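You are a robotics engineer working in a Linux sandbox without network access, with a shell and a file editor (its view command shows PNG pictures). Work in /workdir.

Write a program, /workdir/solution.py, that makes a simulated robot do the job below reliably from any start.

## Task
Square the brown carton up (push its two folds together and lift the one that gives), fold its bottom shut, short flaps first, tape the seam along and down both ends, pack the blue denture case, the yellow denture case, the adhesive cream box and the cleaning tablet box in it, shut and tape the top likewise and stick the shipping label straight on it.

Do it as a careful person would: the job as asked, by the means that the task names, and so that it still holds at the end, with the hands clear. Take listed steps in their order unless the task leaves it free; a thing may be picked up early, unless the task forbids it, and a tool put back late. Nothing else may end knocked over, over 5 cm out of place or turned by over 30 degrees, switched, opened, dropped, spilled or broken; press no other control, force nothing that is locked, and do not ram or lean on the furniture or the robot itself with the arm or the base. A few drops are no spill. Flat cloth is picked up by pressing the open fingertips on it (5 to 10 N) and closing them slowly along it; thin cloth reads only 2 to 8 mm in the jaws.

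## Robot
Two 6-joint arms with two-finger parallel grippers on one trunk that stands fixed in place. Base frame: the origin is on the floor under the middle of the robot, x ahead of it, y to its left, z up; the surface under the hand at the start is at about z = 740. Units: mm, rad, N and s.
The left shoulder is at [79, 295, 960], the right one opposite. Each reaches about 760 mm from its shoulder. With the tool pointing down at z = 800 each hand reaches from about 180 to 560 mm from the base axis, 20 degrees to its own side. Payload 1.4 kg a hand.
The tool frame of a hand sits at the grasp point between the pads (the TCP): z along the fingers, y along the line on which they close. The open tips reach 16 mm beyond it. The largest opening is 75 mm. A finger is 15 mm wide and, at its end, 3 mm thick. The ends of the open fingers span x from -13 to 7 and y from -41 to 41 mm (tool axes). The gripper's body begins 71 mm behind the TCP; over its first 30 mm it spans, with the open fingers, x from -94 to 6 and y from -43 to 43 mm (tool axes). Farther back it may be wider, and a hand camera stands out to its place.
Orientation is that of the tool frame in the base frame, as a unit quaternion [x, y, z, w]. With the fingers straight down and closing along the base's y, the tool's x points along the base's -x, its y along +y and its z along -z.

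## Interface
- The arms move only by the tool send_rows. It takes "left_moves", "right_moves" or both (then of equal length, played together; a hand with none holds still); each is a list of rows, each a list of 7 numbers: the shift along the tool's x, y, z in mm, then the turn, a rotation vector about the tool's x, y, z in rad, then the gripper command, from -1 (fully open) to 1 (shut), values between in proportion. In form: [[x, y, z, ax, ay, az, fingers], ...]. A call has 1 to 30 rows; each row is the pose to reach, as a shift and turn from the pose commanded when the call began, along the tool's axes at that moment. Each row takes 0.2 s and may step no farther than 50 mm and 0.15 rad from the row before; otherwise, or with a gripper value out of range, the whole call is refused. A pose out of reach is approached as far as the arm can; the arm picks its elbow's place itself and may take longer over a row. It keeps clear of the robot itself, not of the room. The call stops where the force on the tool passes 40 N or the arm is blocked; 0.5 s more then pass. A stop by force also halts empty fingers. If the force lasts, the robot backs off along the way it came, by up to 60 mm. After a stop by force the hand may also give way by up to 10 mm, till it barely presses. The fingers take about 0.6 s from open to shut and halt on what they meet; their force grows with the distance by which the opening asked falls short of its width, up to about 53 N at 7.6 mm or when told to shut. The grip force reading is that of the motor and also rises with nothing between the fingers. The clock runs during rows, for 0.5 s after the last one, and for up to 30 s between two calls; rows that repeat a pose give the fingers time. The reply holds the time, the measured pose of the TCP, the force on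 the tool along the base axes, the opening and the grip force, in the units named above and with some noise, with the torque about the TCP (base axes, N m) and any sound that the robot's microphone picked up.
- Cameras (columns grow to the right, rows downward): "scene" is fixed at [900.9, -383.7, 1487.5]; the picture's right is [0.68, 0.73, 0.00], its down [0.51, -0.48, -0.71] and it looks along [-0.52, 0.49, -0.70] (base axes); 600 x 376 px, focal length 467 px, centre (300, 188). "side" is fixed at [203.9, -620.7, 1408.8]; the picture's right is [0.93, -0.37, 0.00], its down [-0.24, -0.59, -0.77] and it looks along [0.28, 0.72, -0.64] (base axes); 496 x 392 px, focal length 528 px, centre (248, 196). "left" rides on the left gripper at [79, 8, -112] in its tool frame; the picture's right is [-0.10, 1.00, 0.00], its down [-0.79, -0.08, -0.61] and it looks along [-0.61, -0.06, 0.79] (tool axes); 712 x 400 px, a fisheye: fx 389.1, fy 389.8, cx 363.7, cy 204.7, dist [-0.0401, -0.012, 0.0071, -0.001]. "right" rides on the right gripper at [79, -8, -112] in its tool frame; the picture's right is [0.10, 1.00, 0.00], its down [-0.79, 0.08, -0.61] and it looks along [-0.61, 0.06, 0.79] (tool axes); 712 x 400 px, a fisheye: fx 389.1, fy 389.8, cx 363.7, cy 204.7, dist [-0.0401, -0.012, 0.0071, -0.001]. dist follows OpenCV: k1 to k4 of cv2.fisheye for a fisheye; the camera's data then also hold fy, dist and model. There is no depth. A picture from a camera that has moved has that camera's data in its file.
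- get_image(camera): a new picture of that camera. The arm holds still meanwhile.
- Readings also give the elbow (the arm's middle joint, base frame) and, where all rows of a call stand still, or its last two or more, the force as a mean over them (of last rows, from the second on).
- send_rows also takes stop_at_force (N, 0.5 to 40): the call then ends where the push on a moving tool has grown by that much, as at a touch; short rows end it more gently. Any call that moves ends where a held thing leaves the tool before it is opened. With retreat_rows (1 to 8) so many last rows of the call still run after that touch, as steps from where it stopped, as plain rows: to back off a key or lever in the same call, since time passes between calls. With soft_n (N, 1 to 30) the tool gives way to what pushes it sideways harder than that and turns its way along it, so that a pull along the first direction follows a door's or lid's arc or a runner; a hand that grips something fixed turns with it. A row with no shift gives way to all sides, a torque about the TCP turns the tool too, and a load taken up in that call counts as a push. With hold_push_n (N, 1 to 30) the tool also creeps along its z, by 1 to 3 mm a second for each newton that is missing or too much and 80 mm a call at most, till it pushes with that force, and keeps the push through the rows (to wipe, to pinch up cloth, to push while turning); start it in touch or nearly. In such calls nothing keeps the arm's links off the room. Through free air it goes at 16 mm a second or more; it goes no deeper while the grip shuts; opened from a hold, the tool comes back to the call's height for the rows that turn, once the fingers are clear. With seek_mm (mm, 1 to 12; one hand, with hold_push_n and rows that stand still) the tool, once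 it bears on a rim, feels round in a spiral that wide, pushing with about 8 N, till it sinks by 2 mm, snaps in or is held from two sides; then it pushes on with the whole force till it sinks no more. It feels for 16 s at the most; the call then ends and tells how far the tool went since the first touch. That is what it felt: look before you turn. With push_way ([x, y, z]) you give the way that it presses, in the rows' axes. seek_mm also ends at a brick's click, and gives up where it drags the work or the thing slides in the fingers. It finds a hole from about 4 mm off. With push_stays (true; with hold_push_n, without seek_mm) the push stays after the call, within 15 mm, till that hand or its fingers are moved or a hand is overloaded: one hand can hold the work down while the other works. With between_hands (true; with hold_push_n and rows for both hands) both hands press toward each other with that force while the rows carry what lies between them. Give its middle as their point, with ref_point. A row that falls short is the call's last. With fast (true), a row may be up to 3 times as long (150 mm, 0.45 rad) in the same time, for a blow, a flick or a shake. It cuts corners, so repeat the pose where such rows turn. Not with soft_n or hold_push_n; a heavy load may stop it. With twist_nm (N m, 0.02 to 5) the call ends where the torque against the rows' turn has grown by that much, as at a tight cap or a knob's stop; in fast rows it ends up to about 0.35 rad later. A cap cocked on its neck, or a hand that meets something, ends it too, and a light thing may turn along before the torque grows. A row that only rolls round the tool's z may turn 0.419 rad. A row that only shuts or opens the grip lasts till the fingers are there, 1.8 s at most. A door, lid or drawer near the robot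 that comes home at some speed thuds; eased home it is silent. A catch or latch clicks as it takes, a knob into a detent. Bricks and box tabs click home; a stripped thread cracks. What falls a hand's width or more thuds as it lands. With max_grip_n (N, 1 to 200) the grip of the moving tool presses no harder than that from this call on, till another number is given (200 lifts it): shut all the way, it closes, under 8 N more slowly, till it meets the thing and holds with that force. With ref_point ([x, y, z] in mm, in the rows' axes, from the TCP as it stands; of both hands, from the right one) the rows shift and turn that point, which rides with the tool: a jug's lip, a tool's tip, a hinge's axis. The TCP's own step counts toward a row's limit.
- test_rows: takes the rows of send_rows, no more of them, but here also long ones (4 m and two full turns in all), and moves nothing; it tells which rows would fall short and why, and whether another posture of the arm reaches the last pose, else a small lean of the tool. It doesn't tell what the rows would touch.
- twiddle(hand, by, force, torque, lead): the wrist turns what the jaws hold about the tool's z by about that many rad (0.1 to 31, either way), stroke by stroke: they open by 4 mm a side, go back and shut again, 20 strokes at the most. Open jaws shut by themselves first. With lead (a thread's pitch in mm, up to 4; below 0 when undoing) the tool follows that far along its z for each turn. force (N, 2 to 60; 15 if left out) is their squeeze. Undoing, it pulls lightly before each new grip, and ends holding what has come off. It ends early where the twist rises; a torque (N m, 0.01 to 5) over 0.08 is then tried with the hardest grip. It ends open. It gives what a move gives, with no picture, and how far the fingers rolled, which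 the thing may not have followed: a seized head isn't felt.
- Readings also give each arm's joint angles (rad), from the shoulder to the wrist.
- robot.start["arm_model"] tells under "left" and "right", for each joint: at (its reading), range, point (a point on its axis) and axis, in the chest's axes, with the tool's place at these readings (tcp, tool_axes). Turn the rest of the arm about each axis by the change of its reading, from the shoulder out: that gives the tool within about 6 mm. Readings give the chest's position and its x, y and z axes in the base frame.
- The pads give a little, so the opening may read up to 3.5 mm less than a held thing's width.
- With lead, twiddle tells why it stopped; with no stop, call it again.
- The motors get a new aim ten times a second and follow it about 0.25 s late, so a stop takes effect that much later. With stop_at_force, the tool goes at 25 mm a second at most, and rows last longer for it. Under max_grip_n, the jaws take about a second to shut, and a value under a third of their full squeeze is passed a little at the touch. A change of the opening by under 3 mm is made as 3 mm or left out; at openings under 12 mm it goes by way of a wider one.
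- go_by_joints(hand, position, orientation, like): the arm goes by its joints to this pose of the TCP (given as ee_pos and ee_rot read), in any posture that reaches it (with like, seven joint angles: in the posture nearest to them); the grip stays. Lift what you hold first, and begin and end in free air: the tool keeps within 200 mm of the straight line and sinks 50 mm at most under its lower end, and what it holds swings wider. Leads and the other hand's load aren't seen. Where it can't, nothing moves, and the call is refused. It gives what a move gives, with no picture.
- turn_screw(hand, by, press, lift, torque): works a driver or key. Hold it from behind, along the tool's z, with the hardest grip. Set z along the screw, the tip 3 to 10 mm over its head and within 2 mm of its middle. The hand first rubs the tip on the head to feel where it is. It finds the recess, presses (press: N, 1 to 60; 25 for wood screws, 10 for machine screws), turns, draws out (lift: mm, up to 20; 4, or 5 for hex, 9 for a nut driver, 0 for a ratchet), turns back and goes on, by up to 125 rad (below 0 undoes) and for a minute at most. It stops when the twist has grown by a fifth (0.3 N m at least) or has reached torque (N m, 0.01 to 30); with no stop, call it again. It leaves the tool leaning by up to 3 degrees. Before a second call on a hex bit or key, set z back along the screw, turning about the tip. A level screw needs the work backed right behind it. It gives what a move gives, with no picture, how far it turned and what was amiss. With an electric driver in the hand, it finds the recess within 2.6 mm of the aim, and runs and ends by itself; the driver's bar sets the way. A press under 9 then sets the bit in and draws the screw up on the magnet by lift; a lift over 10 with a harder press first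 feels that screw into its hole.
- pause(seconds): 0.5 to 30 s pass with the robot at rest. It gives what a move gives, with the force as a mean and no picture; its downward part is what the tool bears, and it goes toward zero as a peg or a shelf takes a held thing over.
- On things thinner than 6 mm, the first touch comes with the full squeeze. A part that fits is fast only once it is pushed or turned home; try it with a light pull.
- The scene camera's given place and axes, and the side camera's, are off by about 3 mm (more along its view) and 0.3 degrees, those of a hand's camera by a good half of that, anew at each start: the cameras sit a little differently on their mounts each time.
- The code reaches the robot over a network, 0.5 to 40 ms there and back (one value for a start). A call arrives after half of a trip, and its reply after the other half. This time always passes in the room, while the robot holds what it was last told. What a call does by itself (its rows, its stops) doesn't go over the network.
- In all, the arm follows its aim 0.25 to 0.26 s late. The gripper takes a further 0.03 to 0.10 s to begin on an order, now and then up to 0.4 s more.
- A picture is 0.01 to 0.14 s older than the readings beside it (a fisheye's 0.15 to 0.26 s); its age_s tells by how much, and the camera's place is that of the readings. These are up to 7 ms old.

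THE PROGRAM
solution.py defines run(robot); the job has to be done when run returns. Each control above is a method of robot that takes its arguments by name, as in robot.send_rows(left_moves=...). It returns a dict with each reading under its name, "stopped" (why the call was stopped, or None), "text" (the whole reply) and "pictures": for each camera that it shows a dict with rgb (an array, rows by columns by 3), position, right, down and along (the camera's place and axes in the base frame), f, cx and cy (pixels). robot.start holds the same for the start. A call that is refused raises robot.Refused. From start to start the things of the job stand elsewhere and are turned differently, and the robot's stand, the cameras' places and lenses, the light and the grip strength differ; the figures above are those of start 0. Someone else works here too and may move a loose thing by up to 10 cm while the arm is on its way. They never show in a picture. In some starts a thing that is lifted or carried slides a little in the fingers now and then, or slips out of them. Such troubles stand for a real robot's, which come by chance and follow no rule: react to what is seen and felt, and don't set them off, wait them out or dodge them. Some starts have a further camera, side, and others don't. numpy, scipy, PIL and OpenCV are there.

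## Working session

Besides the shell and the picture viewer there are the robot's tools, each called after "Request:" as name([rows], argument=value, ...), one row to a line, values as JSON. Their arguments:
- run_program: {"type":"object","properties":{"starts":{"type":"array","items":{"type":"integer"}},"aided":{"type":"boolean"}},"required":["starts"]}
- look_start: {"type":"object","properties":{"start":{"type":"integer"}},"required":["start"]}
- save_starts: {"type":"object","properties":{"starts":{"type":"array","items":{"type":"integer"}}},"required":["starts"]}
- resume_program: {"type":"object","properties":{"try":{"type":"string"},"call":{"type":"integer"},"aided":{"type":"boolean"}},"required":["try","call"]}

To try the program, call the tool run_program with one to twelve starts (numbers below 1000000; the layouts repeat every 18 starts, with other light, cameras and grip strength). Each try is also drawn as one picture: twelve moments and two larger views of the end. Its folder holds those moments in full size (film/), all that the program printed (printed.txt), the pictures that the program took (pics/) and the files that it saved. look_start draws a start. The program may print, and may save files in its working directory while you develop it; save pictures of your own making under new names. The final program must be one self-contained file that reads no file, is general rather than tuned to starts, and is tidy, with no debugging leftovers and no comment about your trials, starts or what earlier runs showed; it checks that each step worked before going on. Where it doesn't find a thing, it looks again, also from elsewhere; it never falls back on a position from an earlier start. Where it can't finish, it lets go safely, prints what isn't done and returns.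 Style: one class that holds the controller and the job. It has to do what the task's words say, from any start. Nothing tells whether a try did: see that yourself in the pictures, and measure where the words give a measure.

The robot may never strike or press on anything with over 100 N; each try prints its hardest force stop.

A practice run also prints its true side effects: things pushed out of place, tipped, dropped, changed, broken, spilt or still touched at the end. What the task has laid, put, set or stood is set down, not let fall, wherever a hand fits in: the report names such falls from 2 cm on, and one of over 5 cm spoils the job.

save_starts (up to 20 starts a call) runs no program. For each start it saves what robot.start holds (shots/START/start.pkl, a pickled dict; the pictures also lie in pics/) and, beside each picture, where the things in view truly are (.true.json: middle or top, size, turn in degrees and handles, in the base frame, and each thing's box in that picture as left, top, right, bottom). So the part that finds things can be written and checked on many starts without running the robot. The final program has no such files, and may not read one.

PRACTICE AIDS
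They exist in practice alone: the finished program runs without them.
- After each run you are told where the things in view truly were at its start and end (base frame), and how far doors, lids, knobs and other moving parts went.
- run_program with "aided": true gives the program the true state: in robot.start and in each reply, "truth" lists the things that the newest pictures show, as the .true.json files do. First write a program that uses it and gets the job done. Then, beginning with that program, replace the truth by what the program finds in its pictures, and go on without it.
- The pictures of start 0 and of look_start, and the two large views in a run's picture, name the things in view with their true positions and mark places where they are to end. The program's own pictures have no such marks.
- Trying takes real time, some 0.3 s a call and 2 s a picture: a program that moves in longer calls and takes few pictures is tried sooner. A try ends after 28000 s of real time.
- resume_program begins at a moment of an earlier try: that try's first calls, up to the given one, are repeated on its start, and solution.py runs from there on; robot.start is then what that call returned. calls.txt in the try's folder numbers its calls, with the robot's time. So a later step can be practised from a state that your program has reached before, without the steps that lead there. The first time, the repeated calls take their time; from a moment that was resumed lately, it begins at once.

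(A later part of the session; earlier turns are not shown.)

View /workdir/v/a.png

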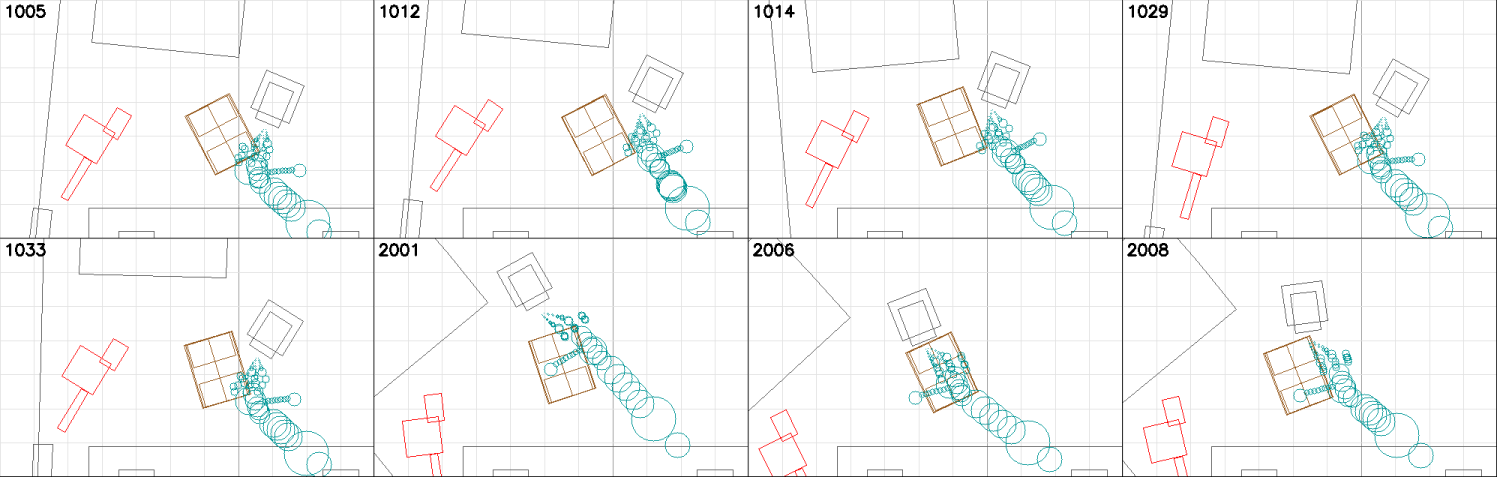

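```bash
cd /workdir && wc -l f/* && cat f/00_head* f/05_things*
```

```text
   266 f/00_head.py
   196 f/05_things.py
   122 f/10_see.py
   294 f/20_arm.py
   163 f/30_look.py
   124 f/35_find.py
   163 f/40_square.py
   233 f/50_close.py
    66 f/55_turn.py
   174 f/60_gun.py
   153 f/70_pack.py
   102 f/80_label.py
    49 f/85_job.py
    32 f/dev0.py
    82 f/dev1.py
  2219 total
"""Builds a flat carton, packs it, tapes it shut and labels it, with two soft arms.

Lengths are in mm, angles in degrees, forces in N. A pose is a pair of a place and axes, a box is a pose with half sizes.
The geometry takes any leading dimensions, so that whole paths, and many candidates for them, are worked out at once.
"""
import contextlib
import itertools

import cv2
import numpy as np
from scipy import ndimage
from scipy.spatial.transform import Rotation

rad, deg = np.radians, np.degrees
EX, EY, EZ = EYE = np.eye(3)
HANDS = ("left", "right")
SIDE = {"left": 1.0, "right": -1.0}
OTHER = {"left": "right", "right": "left"}
TABLE = 740.0

JOINT_LOW = np.array([-148, -88, 2, -88, 2, -118.0])
JOINT_HIGH = np.array([173, 118, 175, 88, 178, 118.0])
STIFFNESS = rad([80, 80, 80, 10, 10, 10])  # N m for each degree
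MOST_TORQUE = np.array([5, 6, 5, 2.5, 2.5, 1.2])

# An arm's error: six joint offsets, its shift, its pitch, the wrist's softness, and its camera's shift and turn.
USUAL_ERROR = np.array([0, 0.6, 0, 1.0, 0, 0, 1, 0, 2, -0.8, 0.9, 0, 0, 0, 0, 0, 0])
ERROR_SPREAD = np.array([0.4, 0.4, 0.4, 2.5, 2, 2.5, 2, 4, 1.5, 0.3, 0.2, 1.7, 1.7, 1.7, 0.17, 0.17, 0.17])

# Spheres (x, y, z, radius) in the tool's axes; a finger's y counts from its pad.
FINGER = np.array([(-3, 1.5, 14, 2), (5, 1.5, 14, 2), (-10, 3, 4, 3), (4, 3, 4, 3), (-19, 4, -6, 4), (3, 4, -6, 4), (-27, 6, -18, 6),
                   (1, 6, -18, 6), (-35, 8, -30, 8), (-1, 8, -30, 8), (-43, 14, -50, 14), (-7, 14, -50, 14), (-84, 14, -63, 12)])
PALM = np.array([(x, y, -77, 12) for x in (-83, -44, -5) for y in (-32, 0, 32)] + [(-44, 0, z, 31) for z in (-108, -132, -156, -180)]
                + [(x, 0, x / 7 - 134, 9) for x in range(-12, 70, 11)] + [(86, 0, -126, 21)])
TIP_SPHERES = 8
TIP, HEEL = np.array([0, 0, 16.0]), np.array([-5, 0, 16.0])
TRUNK = [(np.array(box[:3]), EYE, np.array(box[3:])) for box in (
    (0, 0, 825, 190, 440, 37), (0, 0, 1200, 40, 40, 400), (60, 300, 940, 61, 52, 85), (60, -300, 940, 61, 52, 85))]


def vec(*parts):
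    return np.stack(np.broadcast_arrays(*parts), -1).astype(float)


def size(v):
    return np.linalg.norm(v, axis=-1)


def unit(v):
    return v / size(v)[..., None]


def times(amount, v):
    return np.asarray(amount)[..., None] * v


def sin(angle):
    return np.sin(rad(angle))


def cos(angle):
    return np.cos(rad(angle))


def heading(v):
    return deg(np.arctan2(v[..., 1], v[..., 0]))


def wrap(angle, period=360):
    return (angle + period / 2) % period - period / 2


def turn(axis, angle):
    skew, angle = np.cross(EYE, np.asarray(axis)[..., None, :]), np.asarray(angle)[..., None, None]
    return EYE + sin(angle) * skew + (1 - cos(angle)) * (skew @ skew)


def spin(v):
    """The turn about v by its length."""
    return turn(v / (size(v)[..., None] + 1e-12), size(v))


def spun(axes):
    return deg(Rotation.from_matrix(axes.reshape(-1, 3, 3)).as_rotvec()).reshape(axes.shape[:-1])


def back(axes):
    return np.swapaxes(axes, -1, -2)


def apply(axes, v):
    return (axes @ np.asarray(v, float)[..., None])[..., 0]


def frame(z, y):
    z, y = np.broadcast_arrays(unit(z), y)
    y = unit(y - times((y * z).sum(-1), z))
    return np.stack([np.cross(y, z), y, z], -1)


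def leaning(x, y, roll):
    """The tool pointing down, rolled about the vertical and then leant toward x and y."""
    return spin(vec(y, np.negative(x), 0)) @ turn(EZ, roll) @ frame(-EZ, EY)


def within(outer, inner):
    """A pose or box given in the axes of another pose."""
    return (outer[0] + apply(outer[1], inner[0]), outer[1] @ inner[1], *inner[2:])


def inverse(pose):
    return -apply(back(pose[1]), pose[0]), back(pose[1])


def shifted(pose, by):
    return (pose[0] + by, *pose[1:])


def grown(box, by):
    return box[0], box[1], box[2] + by


def withdrawn(pose, by):
    """The tool drawn back along its fingers."""
    return pose[0] - times(by, pose[1][..., 2]), pose[1]


def tool_at(point, axes, spot=TIP):
    """The pose at which that spot of the tool lies on the point."""
    return point - apply(axes, spot), axes


def rows(path):
    """The path with as many places as axes, and at least one row."""
    shape = np.broadcast_shapes(path[0].shape[:-1], path[1].shape[:-2], (1,))
    return np.broadcast_to(path[0], shape + (3,)), np.broadcast_to(path[1], shape + (3, 3))


def row(path, index):
    places, axes = rows(path)
    return places[..., index, :], axes[..., index, :, :]


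def joined(*paths):
    paths = [rows(path) for path in paths]
    lead = np.broadcast_shapes(*(path[0].shape[:-2] for path in paths))
    return tuple(np.concatenate([np.broadcast_to(path[k], lead + path[k].shape[-2 - k:]) for path in paths], -2 - k) for k in (0, 1))


def least(*values):
    return np.min(np.broadcast_arrays(*values), 0)


def chain(hand, q):
    """The tool's pose, the axes behind joint 4, and the places of shoulder, elbow, joint 4 and wrist."""
    side = SIDE[hand]
    base = turn(EZ, -side * q[..., 0])
    points = [vec(60, 300 * side, 960) + 20 * base[..., 0]]
    for k, link in enumerate(((0, 0, 264), (-60, 0, 245), (0, 0, 74))):
        axes = base @ turn(EY, q[..., 1:k + 2].sum(-1))
        points.append(points[-1] + apply(axes, link))
    tool = axes @ turn(EX, side * (90 - q[..., 4])) @ turn(EZ, -side * q[..., 5])
    return (points[-1] + apply(tool, (44, 0, 166.3)), tool), axes, points


def solve(hand, pose):
    """The joint angles for a pose, with the elbow never quite straight, and how much farther the arm could stretch."""
    side, forearm, crook = SIDE[hand], np.hypot(245, 60), deg(np.arctan2(60, 245))
    wrist = pose[0] - apply(pose[1], (44, 0, 166.3)) - vec(60, 300 * side, 960)
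    axes = turn(EZ, -heading(wrist)) @ pose[1]
    lean, swing = (heading(axes[..., ::-2, 2]) + 30) % 360 - 30, deg(np.arcsin(np.clip(-axes[..., 1, 2], -1, 1)))
    roll = heading((turn(EX, -swing) @ turn(EY, -lean) @ axes)[..., 0])
    reach = vec(wrist[..., 2] - 74 * cos(lean), size(wrist[..., :2]) - 20 - 74 * sin(lean))
    bend = deg(np.arccos(np.clip((size(reach) ** 2 - 264 ** 2 - forearm ** 2) / (2 * 264 * forearm), -1, cos(10))))
    upper = heading(reach) - heading(vec(264 + forearm * cos(bend), forearm * sin(bend)))
    q = vec(-side * heading(wrist), upper, bend + crook, lean - upper - bend - crook, 90 - side * swing, -side * roll)
    return q, 264 + forearm - size(reach)


def jacobian(hand, q, spot):
    """For each joint, how a spot of the tool shifts (m) and turns for each rad."""
    tool, axes, (shoulder, elbow, fourth, wrist) = chain(hand, q)
    side, point = SIDE[hand], tool[0] + apply(tool[1], spot)
    joints = [(-side * EZ, vec(60, 300 * side, 0)), (axes[..., 1], shoulder), (axes[..., 1], elbow), (axes[..., 1], fourth),
              (-side * axes[..., 0], wrist), (-side * tool[1][..., 2], wrist)]
    return np.stack([np.concatenate(np.broadcast_arrays(np.cross(axis, point - at) / 1000, axis), -1) for axis, at in joints], -2)


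def burden(q):
    """The torques of the arm's own weight."""
    lean, swing = q[..., 1:4].sum(-1), q[..., 4] - 90
    wrist = sin(lean) * (0.69 + 0.62 * cos(swing))
    elbow = wrist + 4.5 * sin(q[..., 1] + q[..., 2] - 14)
    return vec(0, elbow + 7.2 * sin(q[..., 1]), elbow, wrist, 0.62 * sin(swing) * cos(lean), 0)


def friction(q, torque):
    """The joints' friction while they exert that torque besides bearing the arm."""
    return (0.38, 0.35, 0.3, 0.06, 0.06, 0.07) + abs(burden(q) - torque) * (0, 0.1, 0.1, 0.04, 0.12, 0)


def sag(q, error):
    """How far the links stand from where the motors read, by their offsets and their weight."""
    torque = burden(q)
    return error[:6] + np.where(np.arange(6) < 3, 0.03 * torque, error[10] * (0.37 * torque + 0.12 * np.tanh(torque / 0.05)))


def mounting(error):
    pivot, axes = vec(60, 0, 960), turn(EY, error[9])
    return pivot + error[6:9] - axes @ pivot, axes


def true_pose(hand, q, error):
    return within(mounting(error), chain(hand, q + sag(q, error))[0])


def arm_error(hand, home, shares=0):
    """The error that is off the usual one by those shares of its spread. Its shift counts at the tool, in the home posture."""
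    error = USUAL_ERROR + ERROR_SPREAD * shares
    error[6:9] += error[6:9] + chain(hand, home)[0][0] - true_pose(hand, home, error)[0]
    return error


def motor_angles(hand, pose, error):
    """What the motors read at a true pose, and the margin to the nearest limit."""
    q, spare = solve(hand, within(inverse(mounting(error)), pose))
    q = q - sag(q - error[:6], error)
    return q, np.minimum(np.minimum(q - JOINT_LOW, JOINT_HIGH - q).min(-1), spare / 2)


def box_gap(spheres, box):
    """For each pose and sphere, its distance from the box."""
    x, y, z = np.moveaxis(abs((spheres[0] - np.asarray(box[0])[..., None, :]) @ box[1]) - box[2], -1, 0)
    return np.sqrt(sum(np.maximum(out, 0) ** 2 for out in (x, y, z))) + np.maximum(np.maximum(x, y), z).clip(max=0) - spheres[1]


def sphere_gap(one, other):
    here, there = np.float32(one[0]), np.float32(back(other[0]))
    square = -2 * here @ there + (here ** 2).sum(-1, keepdims=True) + (there ** 2).sum(-2, keepdims=True)
    return ((np.sqrt(abs(square)) - np.float32(other[1])).min(-1) - one[1]).min(-1)


def all_of(spheres):
    """The spheres of a whole path as one set."""
    return spheres[0].reshape(1, -1, 3), np.resize(spheres[1], spheres[0].size // 3)


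def search(score, *bounds, rounds=8, crowd=96, rival=-np.inf):
    """The parameters within the bounds that score highest, and that score; it gives up when far behind a rival score.
    score gets a column of values for each parameter."""
    low, high = np.array(bounds, float).T
    chance = np.random.default_rng(0)
    tried = chance.uniform(low, high, (4 * crowd, len(low)))
    scores, bests = np.concatenate([score(*part.T[..., None]) for part in np.split(tried, 4)]), []
    for done in range(3 * rounds):
        bests.append(scores.max())
        if bests[-1] < rival - 110 / (done + 1) or done >= rounds and bests[-1] < bests[-4:][0] + 0.4:
            break
        top = np.argsort(-scores)[:crowd // 6]
        tried, scores = tried[top], scores[top]
        parents = tried[chance.integers(len(top), size=crowd) ** 2 // len(top)]
        spread = (0.7 * tried.std(0) + 0.02 * (high - low)) * chance.uniform(0.1, 1, (crowd, 1))
        new = np.clip(parents + spread * chance.normal(size=parents.shape), low, high)
        tried, scores = np.vstack([tried, new]), np.r_[scores, score(*new.T[..., None])]
    search.best = scores.max()  #DEV
    return tried[scores.argmax()], scores.max()


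FACINGS = (0, 90, 180, 270)


def hinge(facing, angle):
    """The hinge of the upper flap on the wall that faces that way, folded in by the angle: x out of the flap, z to its rim."""
    return within((0, turn(EZ, facing)), (vec(70, 0, 48) if facing % 180 else vec(95, 0, 44.5), turn(EY, np.negative(angle))))


def flap(carton, facing, angle):
    return within(within(carton, hinge(facing, angle)), (vec(0, 0, 35), EYE, vec(1.75, 95 if facing % 180 else 67, 35)))


def on_flap(carton, facing, angle, along, out):
    return within(within(carton, hinge(facing, angle)), (vec(3, along, out), EYE))[0]


def flap_grip(carton, facing, angle, slant, along, out=52, side=-1):
    """The jaws round a flap, the fingers slanting along its hinge. side tells which way round they are."""
    return within(within(carton, hinge(facing, angle)), (vec(0, along, out), frame(vec(0, sin(slant), -cos(slant)), times(np.sign(side), EX))))


def holder_skew(carton):
    """How far the right hand, holding the seam shut, turns from square across it to suit its wrist."""
    (x, y, z), yaw = np.moveaxis(carton[0], -1, 0), heading(carton[1][..., 0])
    return np.clip(np.clip(yaw, 4 + y / 11, 151 - 0.16 * x - 0.07 * z - ((y - 70) / 42) ** 2) - yaw, -10, 20)


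def across_seam(carton, along, out=0, up=0, lean=38):
    """The right hand's fingers lying across the seam, or drawn out from there. They roll a little where the wrist is at its limit."""
    heel, axes = within(within(carton, level(along, 0, holder_skew(carton), 46)), (vec(0, 16 - out, up), frame(vec(0, sin(lean), -cos(lean)), EX)))
    excess = np.clip(solve("right", tool_at(heel, axes))[0][..., 5] - 107, 0, lean / 2 - 11)
    return tool_at(heel, axes @ turn(EZ, -excess), HEEL)


def body(carton, above=48):
    """The standing carton's box from the table up to that height over its middle."""
    below = carton[0][..., 2].max() - TABLE
    return within(carton, (vec(0, 0, (above - below) / 2), EYE, vec(97, 72, (above + below) / 2)))


# The tape gun's axes: x toward its roller, y toward its roll, z up as it lies.
ROLLER = vec(142, -47, 0)
GUN_WEIGHT = 4.7
GUN_SPHERES = np.array([(x, -15, 0, 18) for x in (-140, -112, -84, -56)] + [(35, 12, 0, 56), (-20, -15, -10, 22), (95, -30, -22, 12), (125, -25, 0, 14)]
                       + [(142, -47, z, 13) for z in (-17, 0, 17)])
DROOPED_ROLLER = np.array([(120, -25, -60, 14), (132, -47, -75, 13)])

# The roller's way over the carton: along, up, the gun's slope, and its push along and up.
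SEAM = {"near end": [(-135, 70, 82, 0, 0), (-122, 12, 82, 0, 0), (-111, 12, 82, 0, 0), (-110, 12, 82, 4.5, 0), (-110, 42, 88, 4.5, 0)],
        "near top": [(-111, 42, 88, 0, 0), (-118, 48, 88, 0, 0), (-112, 73, 88, 0, 0), (-86, 73, 88, 0, 0), (-84, 64, 88, 0, 0), (-84, 63, 88, 0, -5), (-40, 63, 85, 0, -5)],
        "top": [(86, 63, 42, 0, -6), (86, 64, 42, 0, 0)],
        "far end": [(97, 71, 40, 0, 0), (121, 64, 36, 0, 0), (121, 40, 36, 0, 0), (111, 38, 36, 0, 0), (110, 38, 36, -4.5, 0), (110, 12, 36, -4.5, 0)],
        "cut": [(112, 12, 62, -4, 0)]}


def gun_grip(facing):
    """The jaws round the gun's handle, with the hand's camera toward the roller (1) or away from it (-1)."""
    return vec(-54 + 10 * facing, -16.5, -4 - 3 * facing), frame(-EZ, -facing * EY)


def gun_on(carton, along, up, slope, swing):
    """The gun with its roller at that place in the plane of the seam. Toward the ends it is swung out of that plane, to ease the arm."""
    return within(carton, tool_at(vec(along, 0, up), turn(EZ, swing * along / 110) @ frame(EY, vec(-sin(slope), 0, cos(slope))), ROLLER))


GOODS = {"blue denture case": vec(78, 58, 36), "yellow denture case": vec(78, 58, 36), "cleaning tablet box": vec(70, 45, 34),
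         "adhesive cream box": vec(105, 30, 24)}
# Where each lies in the carton: along, across, the height under it, its turn, and its play lengthwise.
SLOTS = dict(zip(GOODS, ((53, 0, -42, 90, 20), (-28, -29, -42, 0, 5), (-28, 34, -42, 0, 5), (-17, 0, -6, 90, 5))))
LOOSE_GRIP = (26, 62, 16, 26)
SPREAD = -15
CORNERS = vec(*np.meshgrid((-1, 1), (-1, 1), (-1, 1), indexing="ij")).reshape(8, 3)
BULKS = {None: np.zeros((0, 4)), "gun": np.vstack([GUN_SPHERES, DROOPED_ROLLER]),
         **{name: np.c_[CORNERS * (whole / 2 - 8), np.full(8, 12)] for name, whole in GOODS.items()}}


def spheres_at(path, spheres):
    return path[0][..., None, :] + spheres[:, :3] @ back(path[1]), spheres[:, 3]


def walls(carton):
    """The open carton's sides and flaps."""
    return [box for facing in FACINGS for box in (
        within(within(carton, hinge(facing, 0)), (vec(1, 0, -48), EYE, vec(2, 97 if facing % 180 else 72, 48))), flap(carton, facing, SPREAD * (facing % 180 > 0)))]


def resting(place, axes, half):
    """A tilted box with its lowest corner at the place's height."""
    return place + times(apply(np.abs(axes), half)[..., 2], EZ), axes


def label_grip(label, pitch, yaw, side, back=0):
    """The jaws above and below the label's near end. The label's x points to its far end."""
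    return within(label, tool_at(vec(-41 - back, 0, 0), turn(EY, pitch) @ turn(EZ, yaw) @ frame(EX, times(np.sign(side), EZ))))


# What stands round the work, in the axes of the bench: the room's wall, its door's lever and the leaflet on its easel.
FURNITURE = {"wall": (vec(0, 898, 400), EYE, vec(2000, 500, 1000)), "lever": (vec(-355, 385, 281), EYE, vec(80, 28, 18)),
             "leaflet": within((vec(329, 75, 133), turn(EY, 35)), (vec(100, 0, 0), EYE, vec(108, 216, 168)))}
BENCH_EDGE = -165
# The edges of the bench and of the mat on it: their ends, and the direction across them.
BENCH_RIMS = [(np.linspace(*ends, 30), across) for *ends, across in (
    ((-165, -410, 0), (-165, -10, 0), EX), ((-165, 0, 0), (-165, 400, 0), EX), ((-160, -420, 0), (440, -420, 0), EY),
    ((-160, 405, 0), (340, 405, 0), EY), ((447, -410, 0), (447, -140, 0), EX))]


def level(x, y, yaw, z=TABLE):
    return vec(x, y, z), turn(EZ, yaw)


def placing(pose):
    return vec(*pose[0][:2], heading(pose[1][:, 0]))


def apart(one, other):
    """How far two poses differ, in mm and degrees together."""
    return np.hypot(size(one[0] - other[0]), 2 * size(spun(one[1] @ back(other[1]))))


def between(first, last, share):
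    return first[0] + times(share, last[0] - first[0]), spin(times(share, spun(last[1] @ back(first[1])))) @ first[1]


def outline(path, half, count=5):
    """Points along the edges of a box that goes along the path."""
    points = np.array([point for point in itertools.product(np.linspace(-1, 1, count), repeat=3) if sorted(np.abs(point))[1] == 1])
    return spheres_at(rows(path), np.c_[points * half, np.zeros(len(points))])


def clearance(spheres, boxes):
    return least(*(box_gap(spheres, box).min((-1, -2)) for box in boxes))


def box_room(path, half, boxes):
    """How far a box that goes along the path stays from those boxes."""
    corners = np.hstack([outline(box[:2], box[2], 2)[0] for box in boxes]), 0
    return least(clearance(outline(path, half, 7), boxes), clearance(corners, [(*path, half)]))


def panels(carton, shear=0, upper=(0, 0, 0, 0), lower=(0, 0, 0, 0)):
    """The walls and flaps of a carton that is out of square by the shear, with the flaps folded in by those angles."""
    boxes = []
    for facing, *angles in zip(FACINGS, upper, lower):
        long = facing % 180 > 0
        wall = within(carton, (turn(EZ, facing + shear * long)[..., 0] * (70 if long else 95), turn(EZ, facing + shear * (not long))))
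        boxes.append(within(wall, (vec(1.75, 0, 0), EYE, vec(1.75, 95 if long else 70, 48))))
        for end, angle in zip((1, -1), angles):
            crease = within(wall, (vec(0, 0, end * (48 if long else 44.5)), turn(EY, -end * np.asarray(angle))))
            boxes.append(within(crease, (vec(1.75, 0, 35 * end), EYE, vec(1.75, 95 if long else 64, 35))))
    return boxes


def lying(flat, angle):
    """The carton on a long wall, with its bottom toward the robot, opened by the angle from where it lay flat."""
    return within(flat, (vec(0, 70 - 70 * cos(angle), 3.5 + 70 * sin(angle)), frame(-EX, EZ)))


def flat_under(x, y, yaw, angle=2):
    """Where the carton lay flat, from where its middle is."""
    return within(level(x, y, yaw), (vec(0, 70 * cos(angle) - 70, 0), EYE))


def flat_panels(x, y, yaw, angle=2):
    return panels(lying(flat_under(x, y, yaw, angle), angle), angle - 90)


# For squaring: the corner of each hand that lies in its fold, and the jaws' opening.
FOLD_SPOT = {"left": vec(7, -3, 16), "right": vec(7, -13, 16)}
FOLD_JAWS = {"left": 0, "right": 26}


def at_fold(flat, hand, along, lean, angle=2, slide=0, out=0, up=0):
    """The hand at its fold, or that far out of it and over it, when the carton has opened by the angle."""
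    if hand == "left":
        point, lean = vec(along, 165 - slide + out + 0 * angle, 3.2 + up), (lean[0], lean[1] - least(slide / 6, 20))
    else:
        point = vec(along, -25 - 140 * cos(angle) - slide - out, 4.4 + 140 * sin(angle) + up)
    return within(flat, tool_at(point, turn(EX, lean[1]) @ leaning(lean[0], 0, 0), FOLD_SPOT[hand]))


# The boxes that bear each thing's colour, and the height at which it lies.
CASE = [(np.zeros(3), EYE, vec(*half, 18)) for half in ((39, 19), (35.5, 25.5), (29, 29))]
SHAPES = {"gun": ([(vec(x, -16.5, 0), EYE, vec(16.2, 10.3, 15.5)) for x in (-137, -104.5, -72, -39.5)]
                  + [(vec(35, 9.5, 25), turn(EZ, yaw), vec(34, 14, 1)) for yaw in (0, 45, 90, 135)], 29),
          "tape": ([(ROLLER - 6 * EX, EYE, vec(16, 9, 24))], 29), "label": ([(np.zeros(3), EYE, vec(57, 38, 0.3))], 75),
          "blue denture case": (CASE, 18), "yellow denture case": (CASE, 18),
          "cleaning tablet box": ([(np.zeros(3), EYE, vec(35, 22.5, 17))], 17), "adhesive cream box": ([(11.5 * EZ, EYE, vec(52.5, 15, 0.5))], 12)}
# The boxes that the arms keep clear of. The label's first is its feeder.
HULLS = {"gun": [(vec(-87, -16, 0), EYE, vec(67, 12, 18)), (vec(35, 10, 0), EYE, vec(53, 53, 29)), (vec(115, -35, 0), EYE, vec(40, 25, 29))],
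         "label": [(vec(26, 0, -37), EYE, vec(59, 60, 38)), *SHAPES["label"][0]], **{name: [(np.zeros(3), EYE, whole / 2)] for name, whole in GOODS.items()}}


def shape(name, pose):
    return [within(pose, box) for box in SHAPES[name][0]]
```

```bash
cd /workdir && cat f/20_arm*
```

```text
class Packer:
    """The controller of both arms, and the job."""

    def __init__(self, robot):
        self.robot, self.now = robot, robot.start
        self.home = {hand: self.angles(hand) for hand in HANDS}
        self.error = {hand: arm_error(hand, self.home[hand]) for hand in HANDS}
        self.sent = {hand: self.reading(hand) for hand in HANDS}
        self.goal = {hand: self.pose(hand) for hand in HANDS}
        self.opening = {hand: min(self.now[hand + "_opening"], 75) for hand in HANDS}
        self.bias = {hand: np.zeros(6) for hand in HANDS}
        self.drag = {hand: np.zeros(6) for hand in HANDS}
        self.push = {hand: (np.zeros(3), TIP) for hand in HANDS}
        self.rub = {hand: np.zeros(3) for hand in HANDS}
        self.held, self.seat, self.carried, self.weight = {}, {}, {}, {}
        self.mount = {hand: within(inverse(chain(hand, self.home[hand])[0]), camera_pose(self.now["pictures"][hand])) for hand in HANDS}
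        self.offset = {camera: np.zeros(3) for camera in self.now["pictures"] if camera not in HANDS}
        if NOSIDE: self.offset.pop("side", 0)  #DEV
        self.grey, self.at, self.things, self.load, self.heard = {}, {}, {}, {}, ""
        self.upper, self.lower, self.shear, self.maybe = np.zeros(4), np.zeros(4), -88, []
        self.bench = self.station = level(420, 110, 0)
        self.gun_home, self.higher = None, 1
        for hand in HANDS:
            self.hold(hand, None)

    # The arms

    def call(self, name, **arguments):
        self.now = {**self.now, **getattr(self.robot, name)(**arguments)}
        self.heard += "".join(line for line in self.now["text"].splitlines() if line.startswith("heard"))
        self.noted(name, arguments)  #DEV

    def reading(self, hand):
        return vec(*self.now[hand + "_ee_pos"]), Rotation.from_quat(self.now[hand + "_ee_rot"]).as_matrix()

    def angles(self, hand):
        return deg(np.delete(self.now[hand + "_joint angles"], 2))

    def lag(self, hand):
        return solve(hand, self.sent[hand])[0] - self.angles(hand)

    def link_angles(self, hand):
        """The motors' angles, less what the gears give under the load."""
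        lag = self.lag(hand)
        return self.angles(hand) - 0.04 * lag - vec(0.12, 0, 0, 0, 0, 0) * np.tanh(10 * lag)

    def pose(self, hand):
        return true_pose(hand, self.link_angles(hand), self.error[hand])

    def point(self, hand, spot=TIP):
        return within(self.pose(hand), (spot, EYE))[0]

    def behind(self, hand):
        return size(self.pose(hand)[0] - self.goal[hand][0])

    def torque(self, hand, q, load):
        return apply(jacobian(hand, q, load[1])[..., :3], load[0])

    def resume(self, hand):
        """Makes the pose where the hand stands its command again."""
        place, axes = self.sent[hand] = self.reading(hand)
        try:
            self.call("go_by_joints", hand=hand, position=place.tolist(), orientation=Rotation.from_matrix(axes).as_quat().tolist())
        except self.robot.Refused:
            pass
        self.goal[hand], self.bias[hand] = self.pose(hand), np.zeros(6)

    def send(self, paths, **options):
        """Plays the paths' rows, each led by as much as friction and loads hold the arm back."""
        commands = {}
        for hand, path in paths.items():
            q = motor_angles(hand, joined(self.goal[hand], path), self.error[hand])[0]
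            drags = []
            for change in np.diff(q, axis=0):
                self.drag[hand] = np.clip(self.drag[hand] + change / 0.2, -1, 1)
                drags.append(self.drag[hand])
            before = solve(hand, self.sent[hand])[0]
            loads = self.weight[hand], (self.push[hand][0] + self.rub[hand], self.push[hand][1])
            torque = sum(self.torque(hand, q, load) for load in loads)
            lead = self.bias[hand] + (torque + 0.75 * friction(q, torque) * (drags[:1] + drags)) / STIFFNESS
            lead += times(np.linspace(1, 0, len(q)) ** 2, before - q[0] - lead[0])
            commands[hand], self.goal[hand] = np.clip(q + lead, JOINT_LOW + 0.3, JOINT_HIGH - 0.3), row(path, -1)
        poses = [chain(hand, q)[0] for hand, q in commands.items()]
        strides = np.max([np.maximum(size(np.diff(p, axis=0)) / 45, size(spun(back(R[:-1]) @ R[1:])) / 8) for p, R in poses], 0)
        marks = np.concatenate([k + np.arange(1, n + 1) / n for k, n in enumerate(strides.astype(int) + 1)])
        for part in np.array_split(marks, -(-len(marks) // 30)):
            moves = {}
            for hand, q in commands.items():
                path = chain(hand, vec(*(np.interp(part, np.arange(len(q)), joint) for joint in q.T)))[0]
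                place, axes = within(inverse(self.sent[hand]), path)
                moves[hand + "_moves"] = np.c_[place, rad(spun(axes)), np.full(len(part), 1 - self.opening[hand] / 37.5)].tolist()
                self.sent[hand] = row(path, -1)
            self.call("send_rows", **moves, **options)
            if self.now["stopped"] or "out of reach" in self.now["text"]:
                let_go = "left the tool" in self.now["text"]
                for hand in HANDS if self.now["stopped"] else paths:
                    self.resume(hand)
                reached = sum(size(rows(path)[0] - self.goal[hand][0]) for hand, path in paths.items()).argmin()
                return let_go and self.send({hand: row(path, slice(reached, None)) for hand, path in paths.items()}, **options)
        return True

    def spaced(self, paths, step):
        """The paths from the hands' goals on, with equal numbers of rows at most one step apart."""
        count = max(len(rows(path)[0]) for path in paths.values())
        ways = {hand: joined(self.goal[hand], row(path, np.minimum(np.arange(count), len(rows(path)[0]) - 1))) for hand, path in paths.items()}
        legs = {hand: (np.diff(p, axis=0), spun(R[1:] @ back(R[:-1]))) for hand, (p, R) in ways.items()}
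        steps = np.max([np.maximum(size(shift) / step, size(swing) / min(step / 2.5, 7)) for shift, swing in legs.values()], 0).astype(int) + 1
        leg, share = np.repeat(np.arange(count), steps), np.concatenate([np.arange(1, n + 1) / n for n in steps])
        return {hand: (p[leg] + times(share, legs[hand][0][leg]), spin(times(share, legs[hand][1][leg])) @ R[leg]) for hand, (p, R) in ways.items()}

    def move(self, step=15, **paths):
        return self.send(self.spaced(paths, step))

    def correct(self, hand):
        """Leads the arm on by what it still lacks of its goal; while it pushes, only by a force across the push."""
        q, (force, spot) = self.link_angles(hand), self.push[hand]
        lack = motor_angles(hand, self.goal[hand], self.error[hand])[0] - q
        if force.any():
            motion, plane = jacobian(hand, q, spot)[:, :3], np.linalg.svd(force[None])[2][1:]
            motion = motion @ plane.T
            rub = plane @ self.rub[hand] + 0.7 * np.linalg.solve(motion.T @ (motion / STIFFNESS[:, None]), lack @ motion)
            self.rub[hand] = rub @ plane / max(1, size(rub) / 12)
        else:
            torque = STIFFNESS * (self.bias[hand] + 0.8 * lack)
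            self.bias[hand] = torque / max(1, *np.abs(torque / MOST_TORQUE)) / STIFFNESS

    def settle(self, *hands, rounds=2):
        for _ in range(rounds):
            for hand in hands:
                self.correct(hand)
            self.send({hand: self.goal[hand] for hand in hands})

    def follow(self, step=8, **paths):
        """Goes along the paths row by row, and corrects the arms after each. It ends where one is held back."""
        paths = self.spaced(paths, step)
        for k in range(len(next(iter(paths.values()))[0])):
            if not self.send({hand: row(path, k) for hand, path in paths.items()}) or max(map(self.behind, paths)) > 25:
                say("BLOCKED", self.calls, *map(self.behind, paths))  #DEV
                if getattr(self, "strict", 0) and "truth" in self.now and type(self.robot).__name__ != "Fake": self.show("", "lr"); self.peek(); raise SystemError("blocked")  #DEV
                return False
            for hand in paths:
                self.correct(hand)
        return True

    def press(self, hand, force, spot=TIP):
        self.push[hand], self.rub[hand] = (np.array(force, float), spot), self.rub[hand] * np.any(force)

    def relax(self, *hands):
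        for hand in hands:
            self.push[hand], self.rub[hand], self.bias[hand] = (np.zeros(3), TIP), np.zeros(3), np.zeros(6)

    def give_way(self, hand, most):
        """Takes the command back to the hand, if something holds that back by more than the most."""
        if self.behind(hand) > most:
            say("GIVEWAY", self.calls, self.behind(hand))  #DEV
            self.move(**{hand: self.pose(hand)})

    def jaws(self, hand, opening, **options):
        self.opening[hand] = opening
        self.send({hand: row(self.goal[hand], [0] * 5)}, **options)
        return self.now[hand + "_opening"]

    def hold(self, hand, name, seat=(np.zeros(3), EYE)):
        """Notes what the hand carries, and how that sits in it."""
        self.held[hand], self.seat[hand], self.things[name] = name, seat, []
        self.carried[hand] = np.c_[spheres_at(seat, BULKS[name])]
        self.weight[hand] = GUN_WEIGHT * (name == "gun") * EZ, within(seat, (18 * EX, EYE))[0]

    def grips(self, hand):
        return self.now[hand + "_opening"] > 12

    def holding(self, hand, path):
        """The tool's path that takes what it carries along that path."""
        return within(path, inverse(self.seat[hand]))

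    def lay(self, hand, pose):
        """Sets what the hand carries down on the table."""
        name, grip = self.held[hand], self.holding(hand, pose)
        self.travel(hand, shifted(grip, 70 * EZ))
        self.follow(15, **{hand: shifted(grip, times(vec(62, 4), EZ))})
        self.hold(hand, None)
        self.relax(hand)
        self.move(5, **{hand: grip})
        self.jaws(hand, min(self.now[hand + "_opening"] + 34, 75), max_grip_n=200)
        self.move(**{hand: withdrawn(grip, 70)})
        self.put(name, pose)

    # Keeping clear

    def spheres(self, hand, path, opening=0, laden=True):
        """Spheres that cover the arm and its load along a path, the fingertips first, and its margin to the limits."""
        path = rows(path)
        q, margin = motor_angles(hand, path, self.error[hand])
        finger = FINGER + (0, opening / 2, 0, 0)
        tool = np.vstack([np.stack([finger, finger * (1, -1, 1, 1)], 1).reshape(-1, 4), PALM] + [self.carried[hand]] * laden)
        _, axes, (shoulder, elbow, fourth, wrist) = chain(hand, q + self.error[hand][:6])
        forearm = -230 * (axes @ turn(EY, -q[..., 3]))[..., 2]
        arm = [(wrist - 62 * axes[..., 0], 42), ((wrist + fourth) / 2 - 45 * axes[..., 0], 30), (elbow, 67), (0.4 * shoulder + 0.6 * elbow, 38)]
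        arm += [(fourth + share * forearm, 43) for share in np.linspace(0, 1, 5)]
        links = np.stack([centre for centre, _ in arm], -2) + self.error[hand][6:9]
        centres = np.concatenate([path[0][..., None, :] + tool[:, :3] @ back(path[1]), links], -2)
        return centres, np.r_[tool[:, 3], [radius for _, radius in arm]], margin

    def standing(self, hand):
        return self.spheres(hand, self.goal[hand], self.opening[hand])

    def room(self, *without):
        return TRUNK + [box for name, boxes in self.things.items() if name not in without for box in boxes]

    def put(self, name, pose):
        self.at[name], self.things[name] = pose, [within(pose, box) for box in HULLS[name]]

    def put_carton(self, pose, upper=None):
        """Notes where the carton is, and how the flaps at the end that its z points to stand."""
        self.upper = self.upper if upper is None else vec(*upper)
        below = 48 + 70 * cos(self.lower.min())
        bulk = vec(0, 0, 24 - below / 2), EYE, vec(97 + 70 * abs(sin(self.shear)), 3 + 70 * cos(self.shear), 24 + below / 2)
        self.at["carton"], self.things["carton"] = pose, [within(pose, bulk), *panels(pose, self.shear, self.upper)[1::3]]

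    def gaps(self, spheres, boxes, arms=(), table=TABLE):
        """For each pose, the least distance from the limits, the table, the boxes and other arms."""
        return least(2.5 * spheres[2] - 5, (spheres[0][..., 2] - spheres[1]).min(-1) - table,
                     *(box_gap(spheres, box).min(-1) for box in boxes), *(sphere_gap(spheres, arm) - 6 for arm in arms))

    def slant_gaps(self, spheres, *boxes):
        """The same for boxes that the fingertips touch: near the tips, a small distance counts for more."""
        share = np.clip(size(spheres[0] - spheres[0][..., :4, :].mean(-2, keepdims=True)) / 150, 0.05, 1)
        return least(*((box_gap(spheres, box) / share)[..., TIP_SPHERES:].min(-1) for box in boxes))

    def plan_pair(self, arm, *bounds):
        """For each hand, the parameters at which arm gives it the best score, with its spheres clear of the other's."""
        ways, others = {}, []
        for hand in HANDS * 2:
            def score(*way):
                spheres, own = arm(hand, *way)
                return own + least(30, *(sphere_gap(spheres, other).min(-1) for other in others)) - 30

            ways[hand], _ = search(score, *bounds, crowd=64)
            others = [arm(hand, *ways[hand][:, None, None])[0]]
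            say("pair", hand, ways[hand], search.best)  #DEV
        return ways

    def travel(self, hand, pose, opening=None, tries=2):
        """Goes through free air, along a curve of the joints that keeps clear of everything."""
        opening = self.opening[hand] if opening is None else opening
        boxes, other = self.room(), [self.standing(OTHER[hand])]
        first, last = motor_angles(hand, joined(self.goal[hand], pose), self.error[hand])[0]

        def curve(bulge, count=int(24 + abs(last - first).max() / 6)):
            t, bulge = np.linspace(0, 1, count)[:, None], vec(*bulge)
            q = first + (last - first) * t + 3 * t * (1 - t) * ((1 - t) * bulge[..., :6] + t * bulge[..., 6:])
            return true_pose(hand, np.clip(q, JOINT_LOW, JOINT_HIGH), self.error[hand])

        def score(*bulge):
            path = curve(bulge)
            gaps = self.gaps(self.spheres(hand, path, max(opening, self.opening[hand])), boxes, other)
            run = np.cumsum(size(np.diff(path[0], axis=-2, prepend=path[0][..., :1, :])), -1)
            wanted = least(35, gaps[..., :1] + run / 4, gaps[..., -1:] + (run[..., -1:] - run) / 4)
            return ((gaps - wanted) * 50 / (wanted.clip(5) + 15)).min(-1) - np.abs(vec(*bulge)).sum((-1, -2)) / 25 - run[..., -1] / 100

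        bulge, best = np.zeros(12), score(*np.zeros((12, 1, 1)))[0]
        for reach in (20, 45, 80):
            if best < -9 - reach / 10:
                bulge, best = max((bulge, best), search(score, *[(-reach, reach)] * 12, crowd=48, rounds=10), key=lambda found: found[1])
        G = self.gaps(self.spheres(hand, curve(bulge, 61), opening), boxes, other); say("travel", hand, round(best), vec(G[0], G.min(), G[-1]).round()) if best < -30 or G[-1] < -3 or G.min() < min(G[0], G[-1], 15) - 3 else 0  #DEV
        if best < -100 or self.gaps(self.spheres(hand, pose, opening), boxes, other) < -25:
            raise RuntimeError(f"the {hand} arm finds no way")
        self.relax(hand)
        self.opening[hand] = opening
        path = curve(bulge, 201)
        pace = (self.gaps(self.spheres(hand, path, opening), boxes, other)[1:] / 35).clip(0.35, 1)
        spent = np.cumsum(np.maximum(size(np.diff(path[0], axis=0)) / 28, size(spun(path[1][1:] @ back(path[1][:-1]))) / 6) / pace + 0.015)
        marks = np.searchsorted(spent, np.linspace(0, spent[-1], int(spent[-1]) + 1)[1:]) + 1
        self.send({hand: row(path, marks)})
        self.give_way(hand, 45)
        if apart(self.goal[hand], pose) > 30:
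            if tries == 1:
                raise RuntimeError(f"the {hand} arm is stopped on its way")
            self.travel(hand, pose, tries=tries - 1)

    def travel_both(self, poses, opening):
        first = max(HANDS, key=lambda hand: sphere_gap(self.spheres(hand, poses[hand], opening), self.standing(OTHER[hand])).min())
        self.make_way(first, poses[first])
        for hand in first, OTHER[first]:
            self.travel(hand, poses[hand], opening)

    def make_way(self, hand, path, *avoid):
        """Takes the other hand aside if it is near this one's path, the way there, or those spheres."""
        ends = motor_angles(hand, joined(self.goal[hand], row(path, 0)), self.error[hand])[0]
        avoid = *avoid, self.spheres(hand, joined(true_pose(hand, np.linspace(*ends, 5)[2:4], self.error[hand]), path), 45)
        if min(sphere_gap(all_of(spheres), self.standing(OTHER[hand])).min() for spheres in avoid) < 58:
            self.watch(OTHER[hand], self.at["carton"][0], *avoid, far=450)
```

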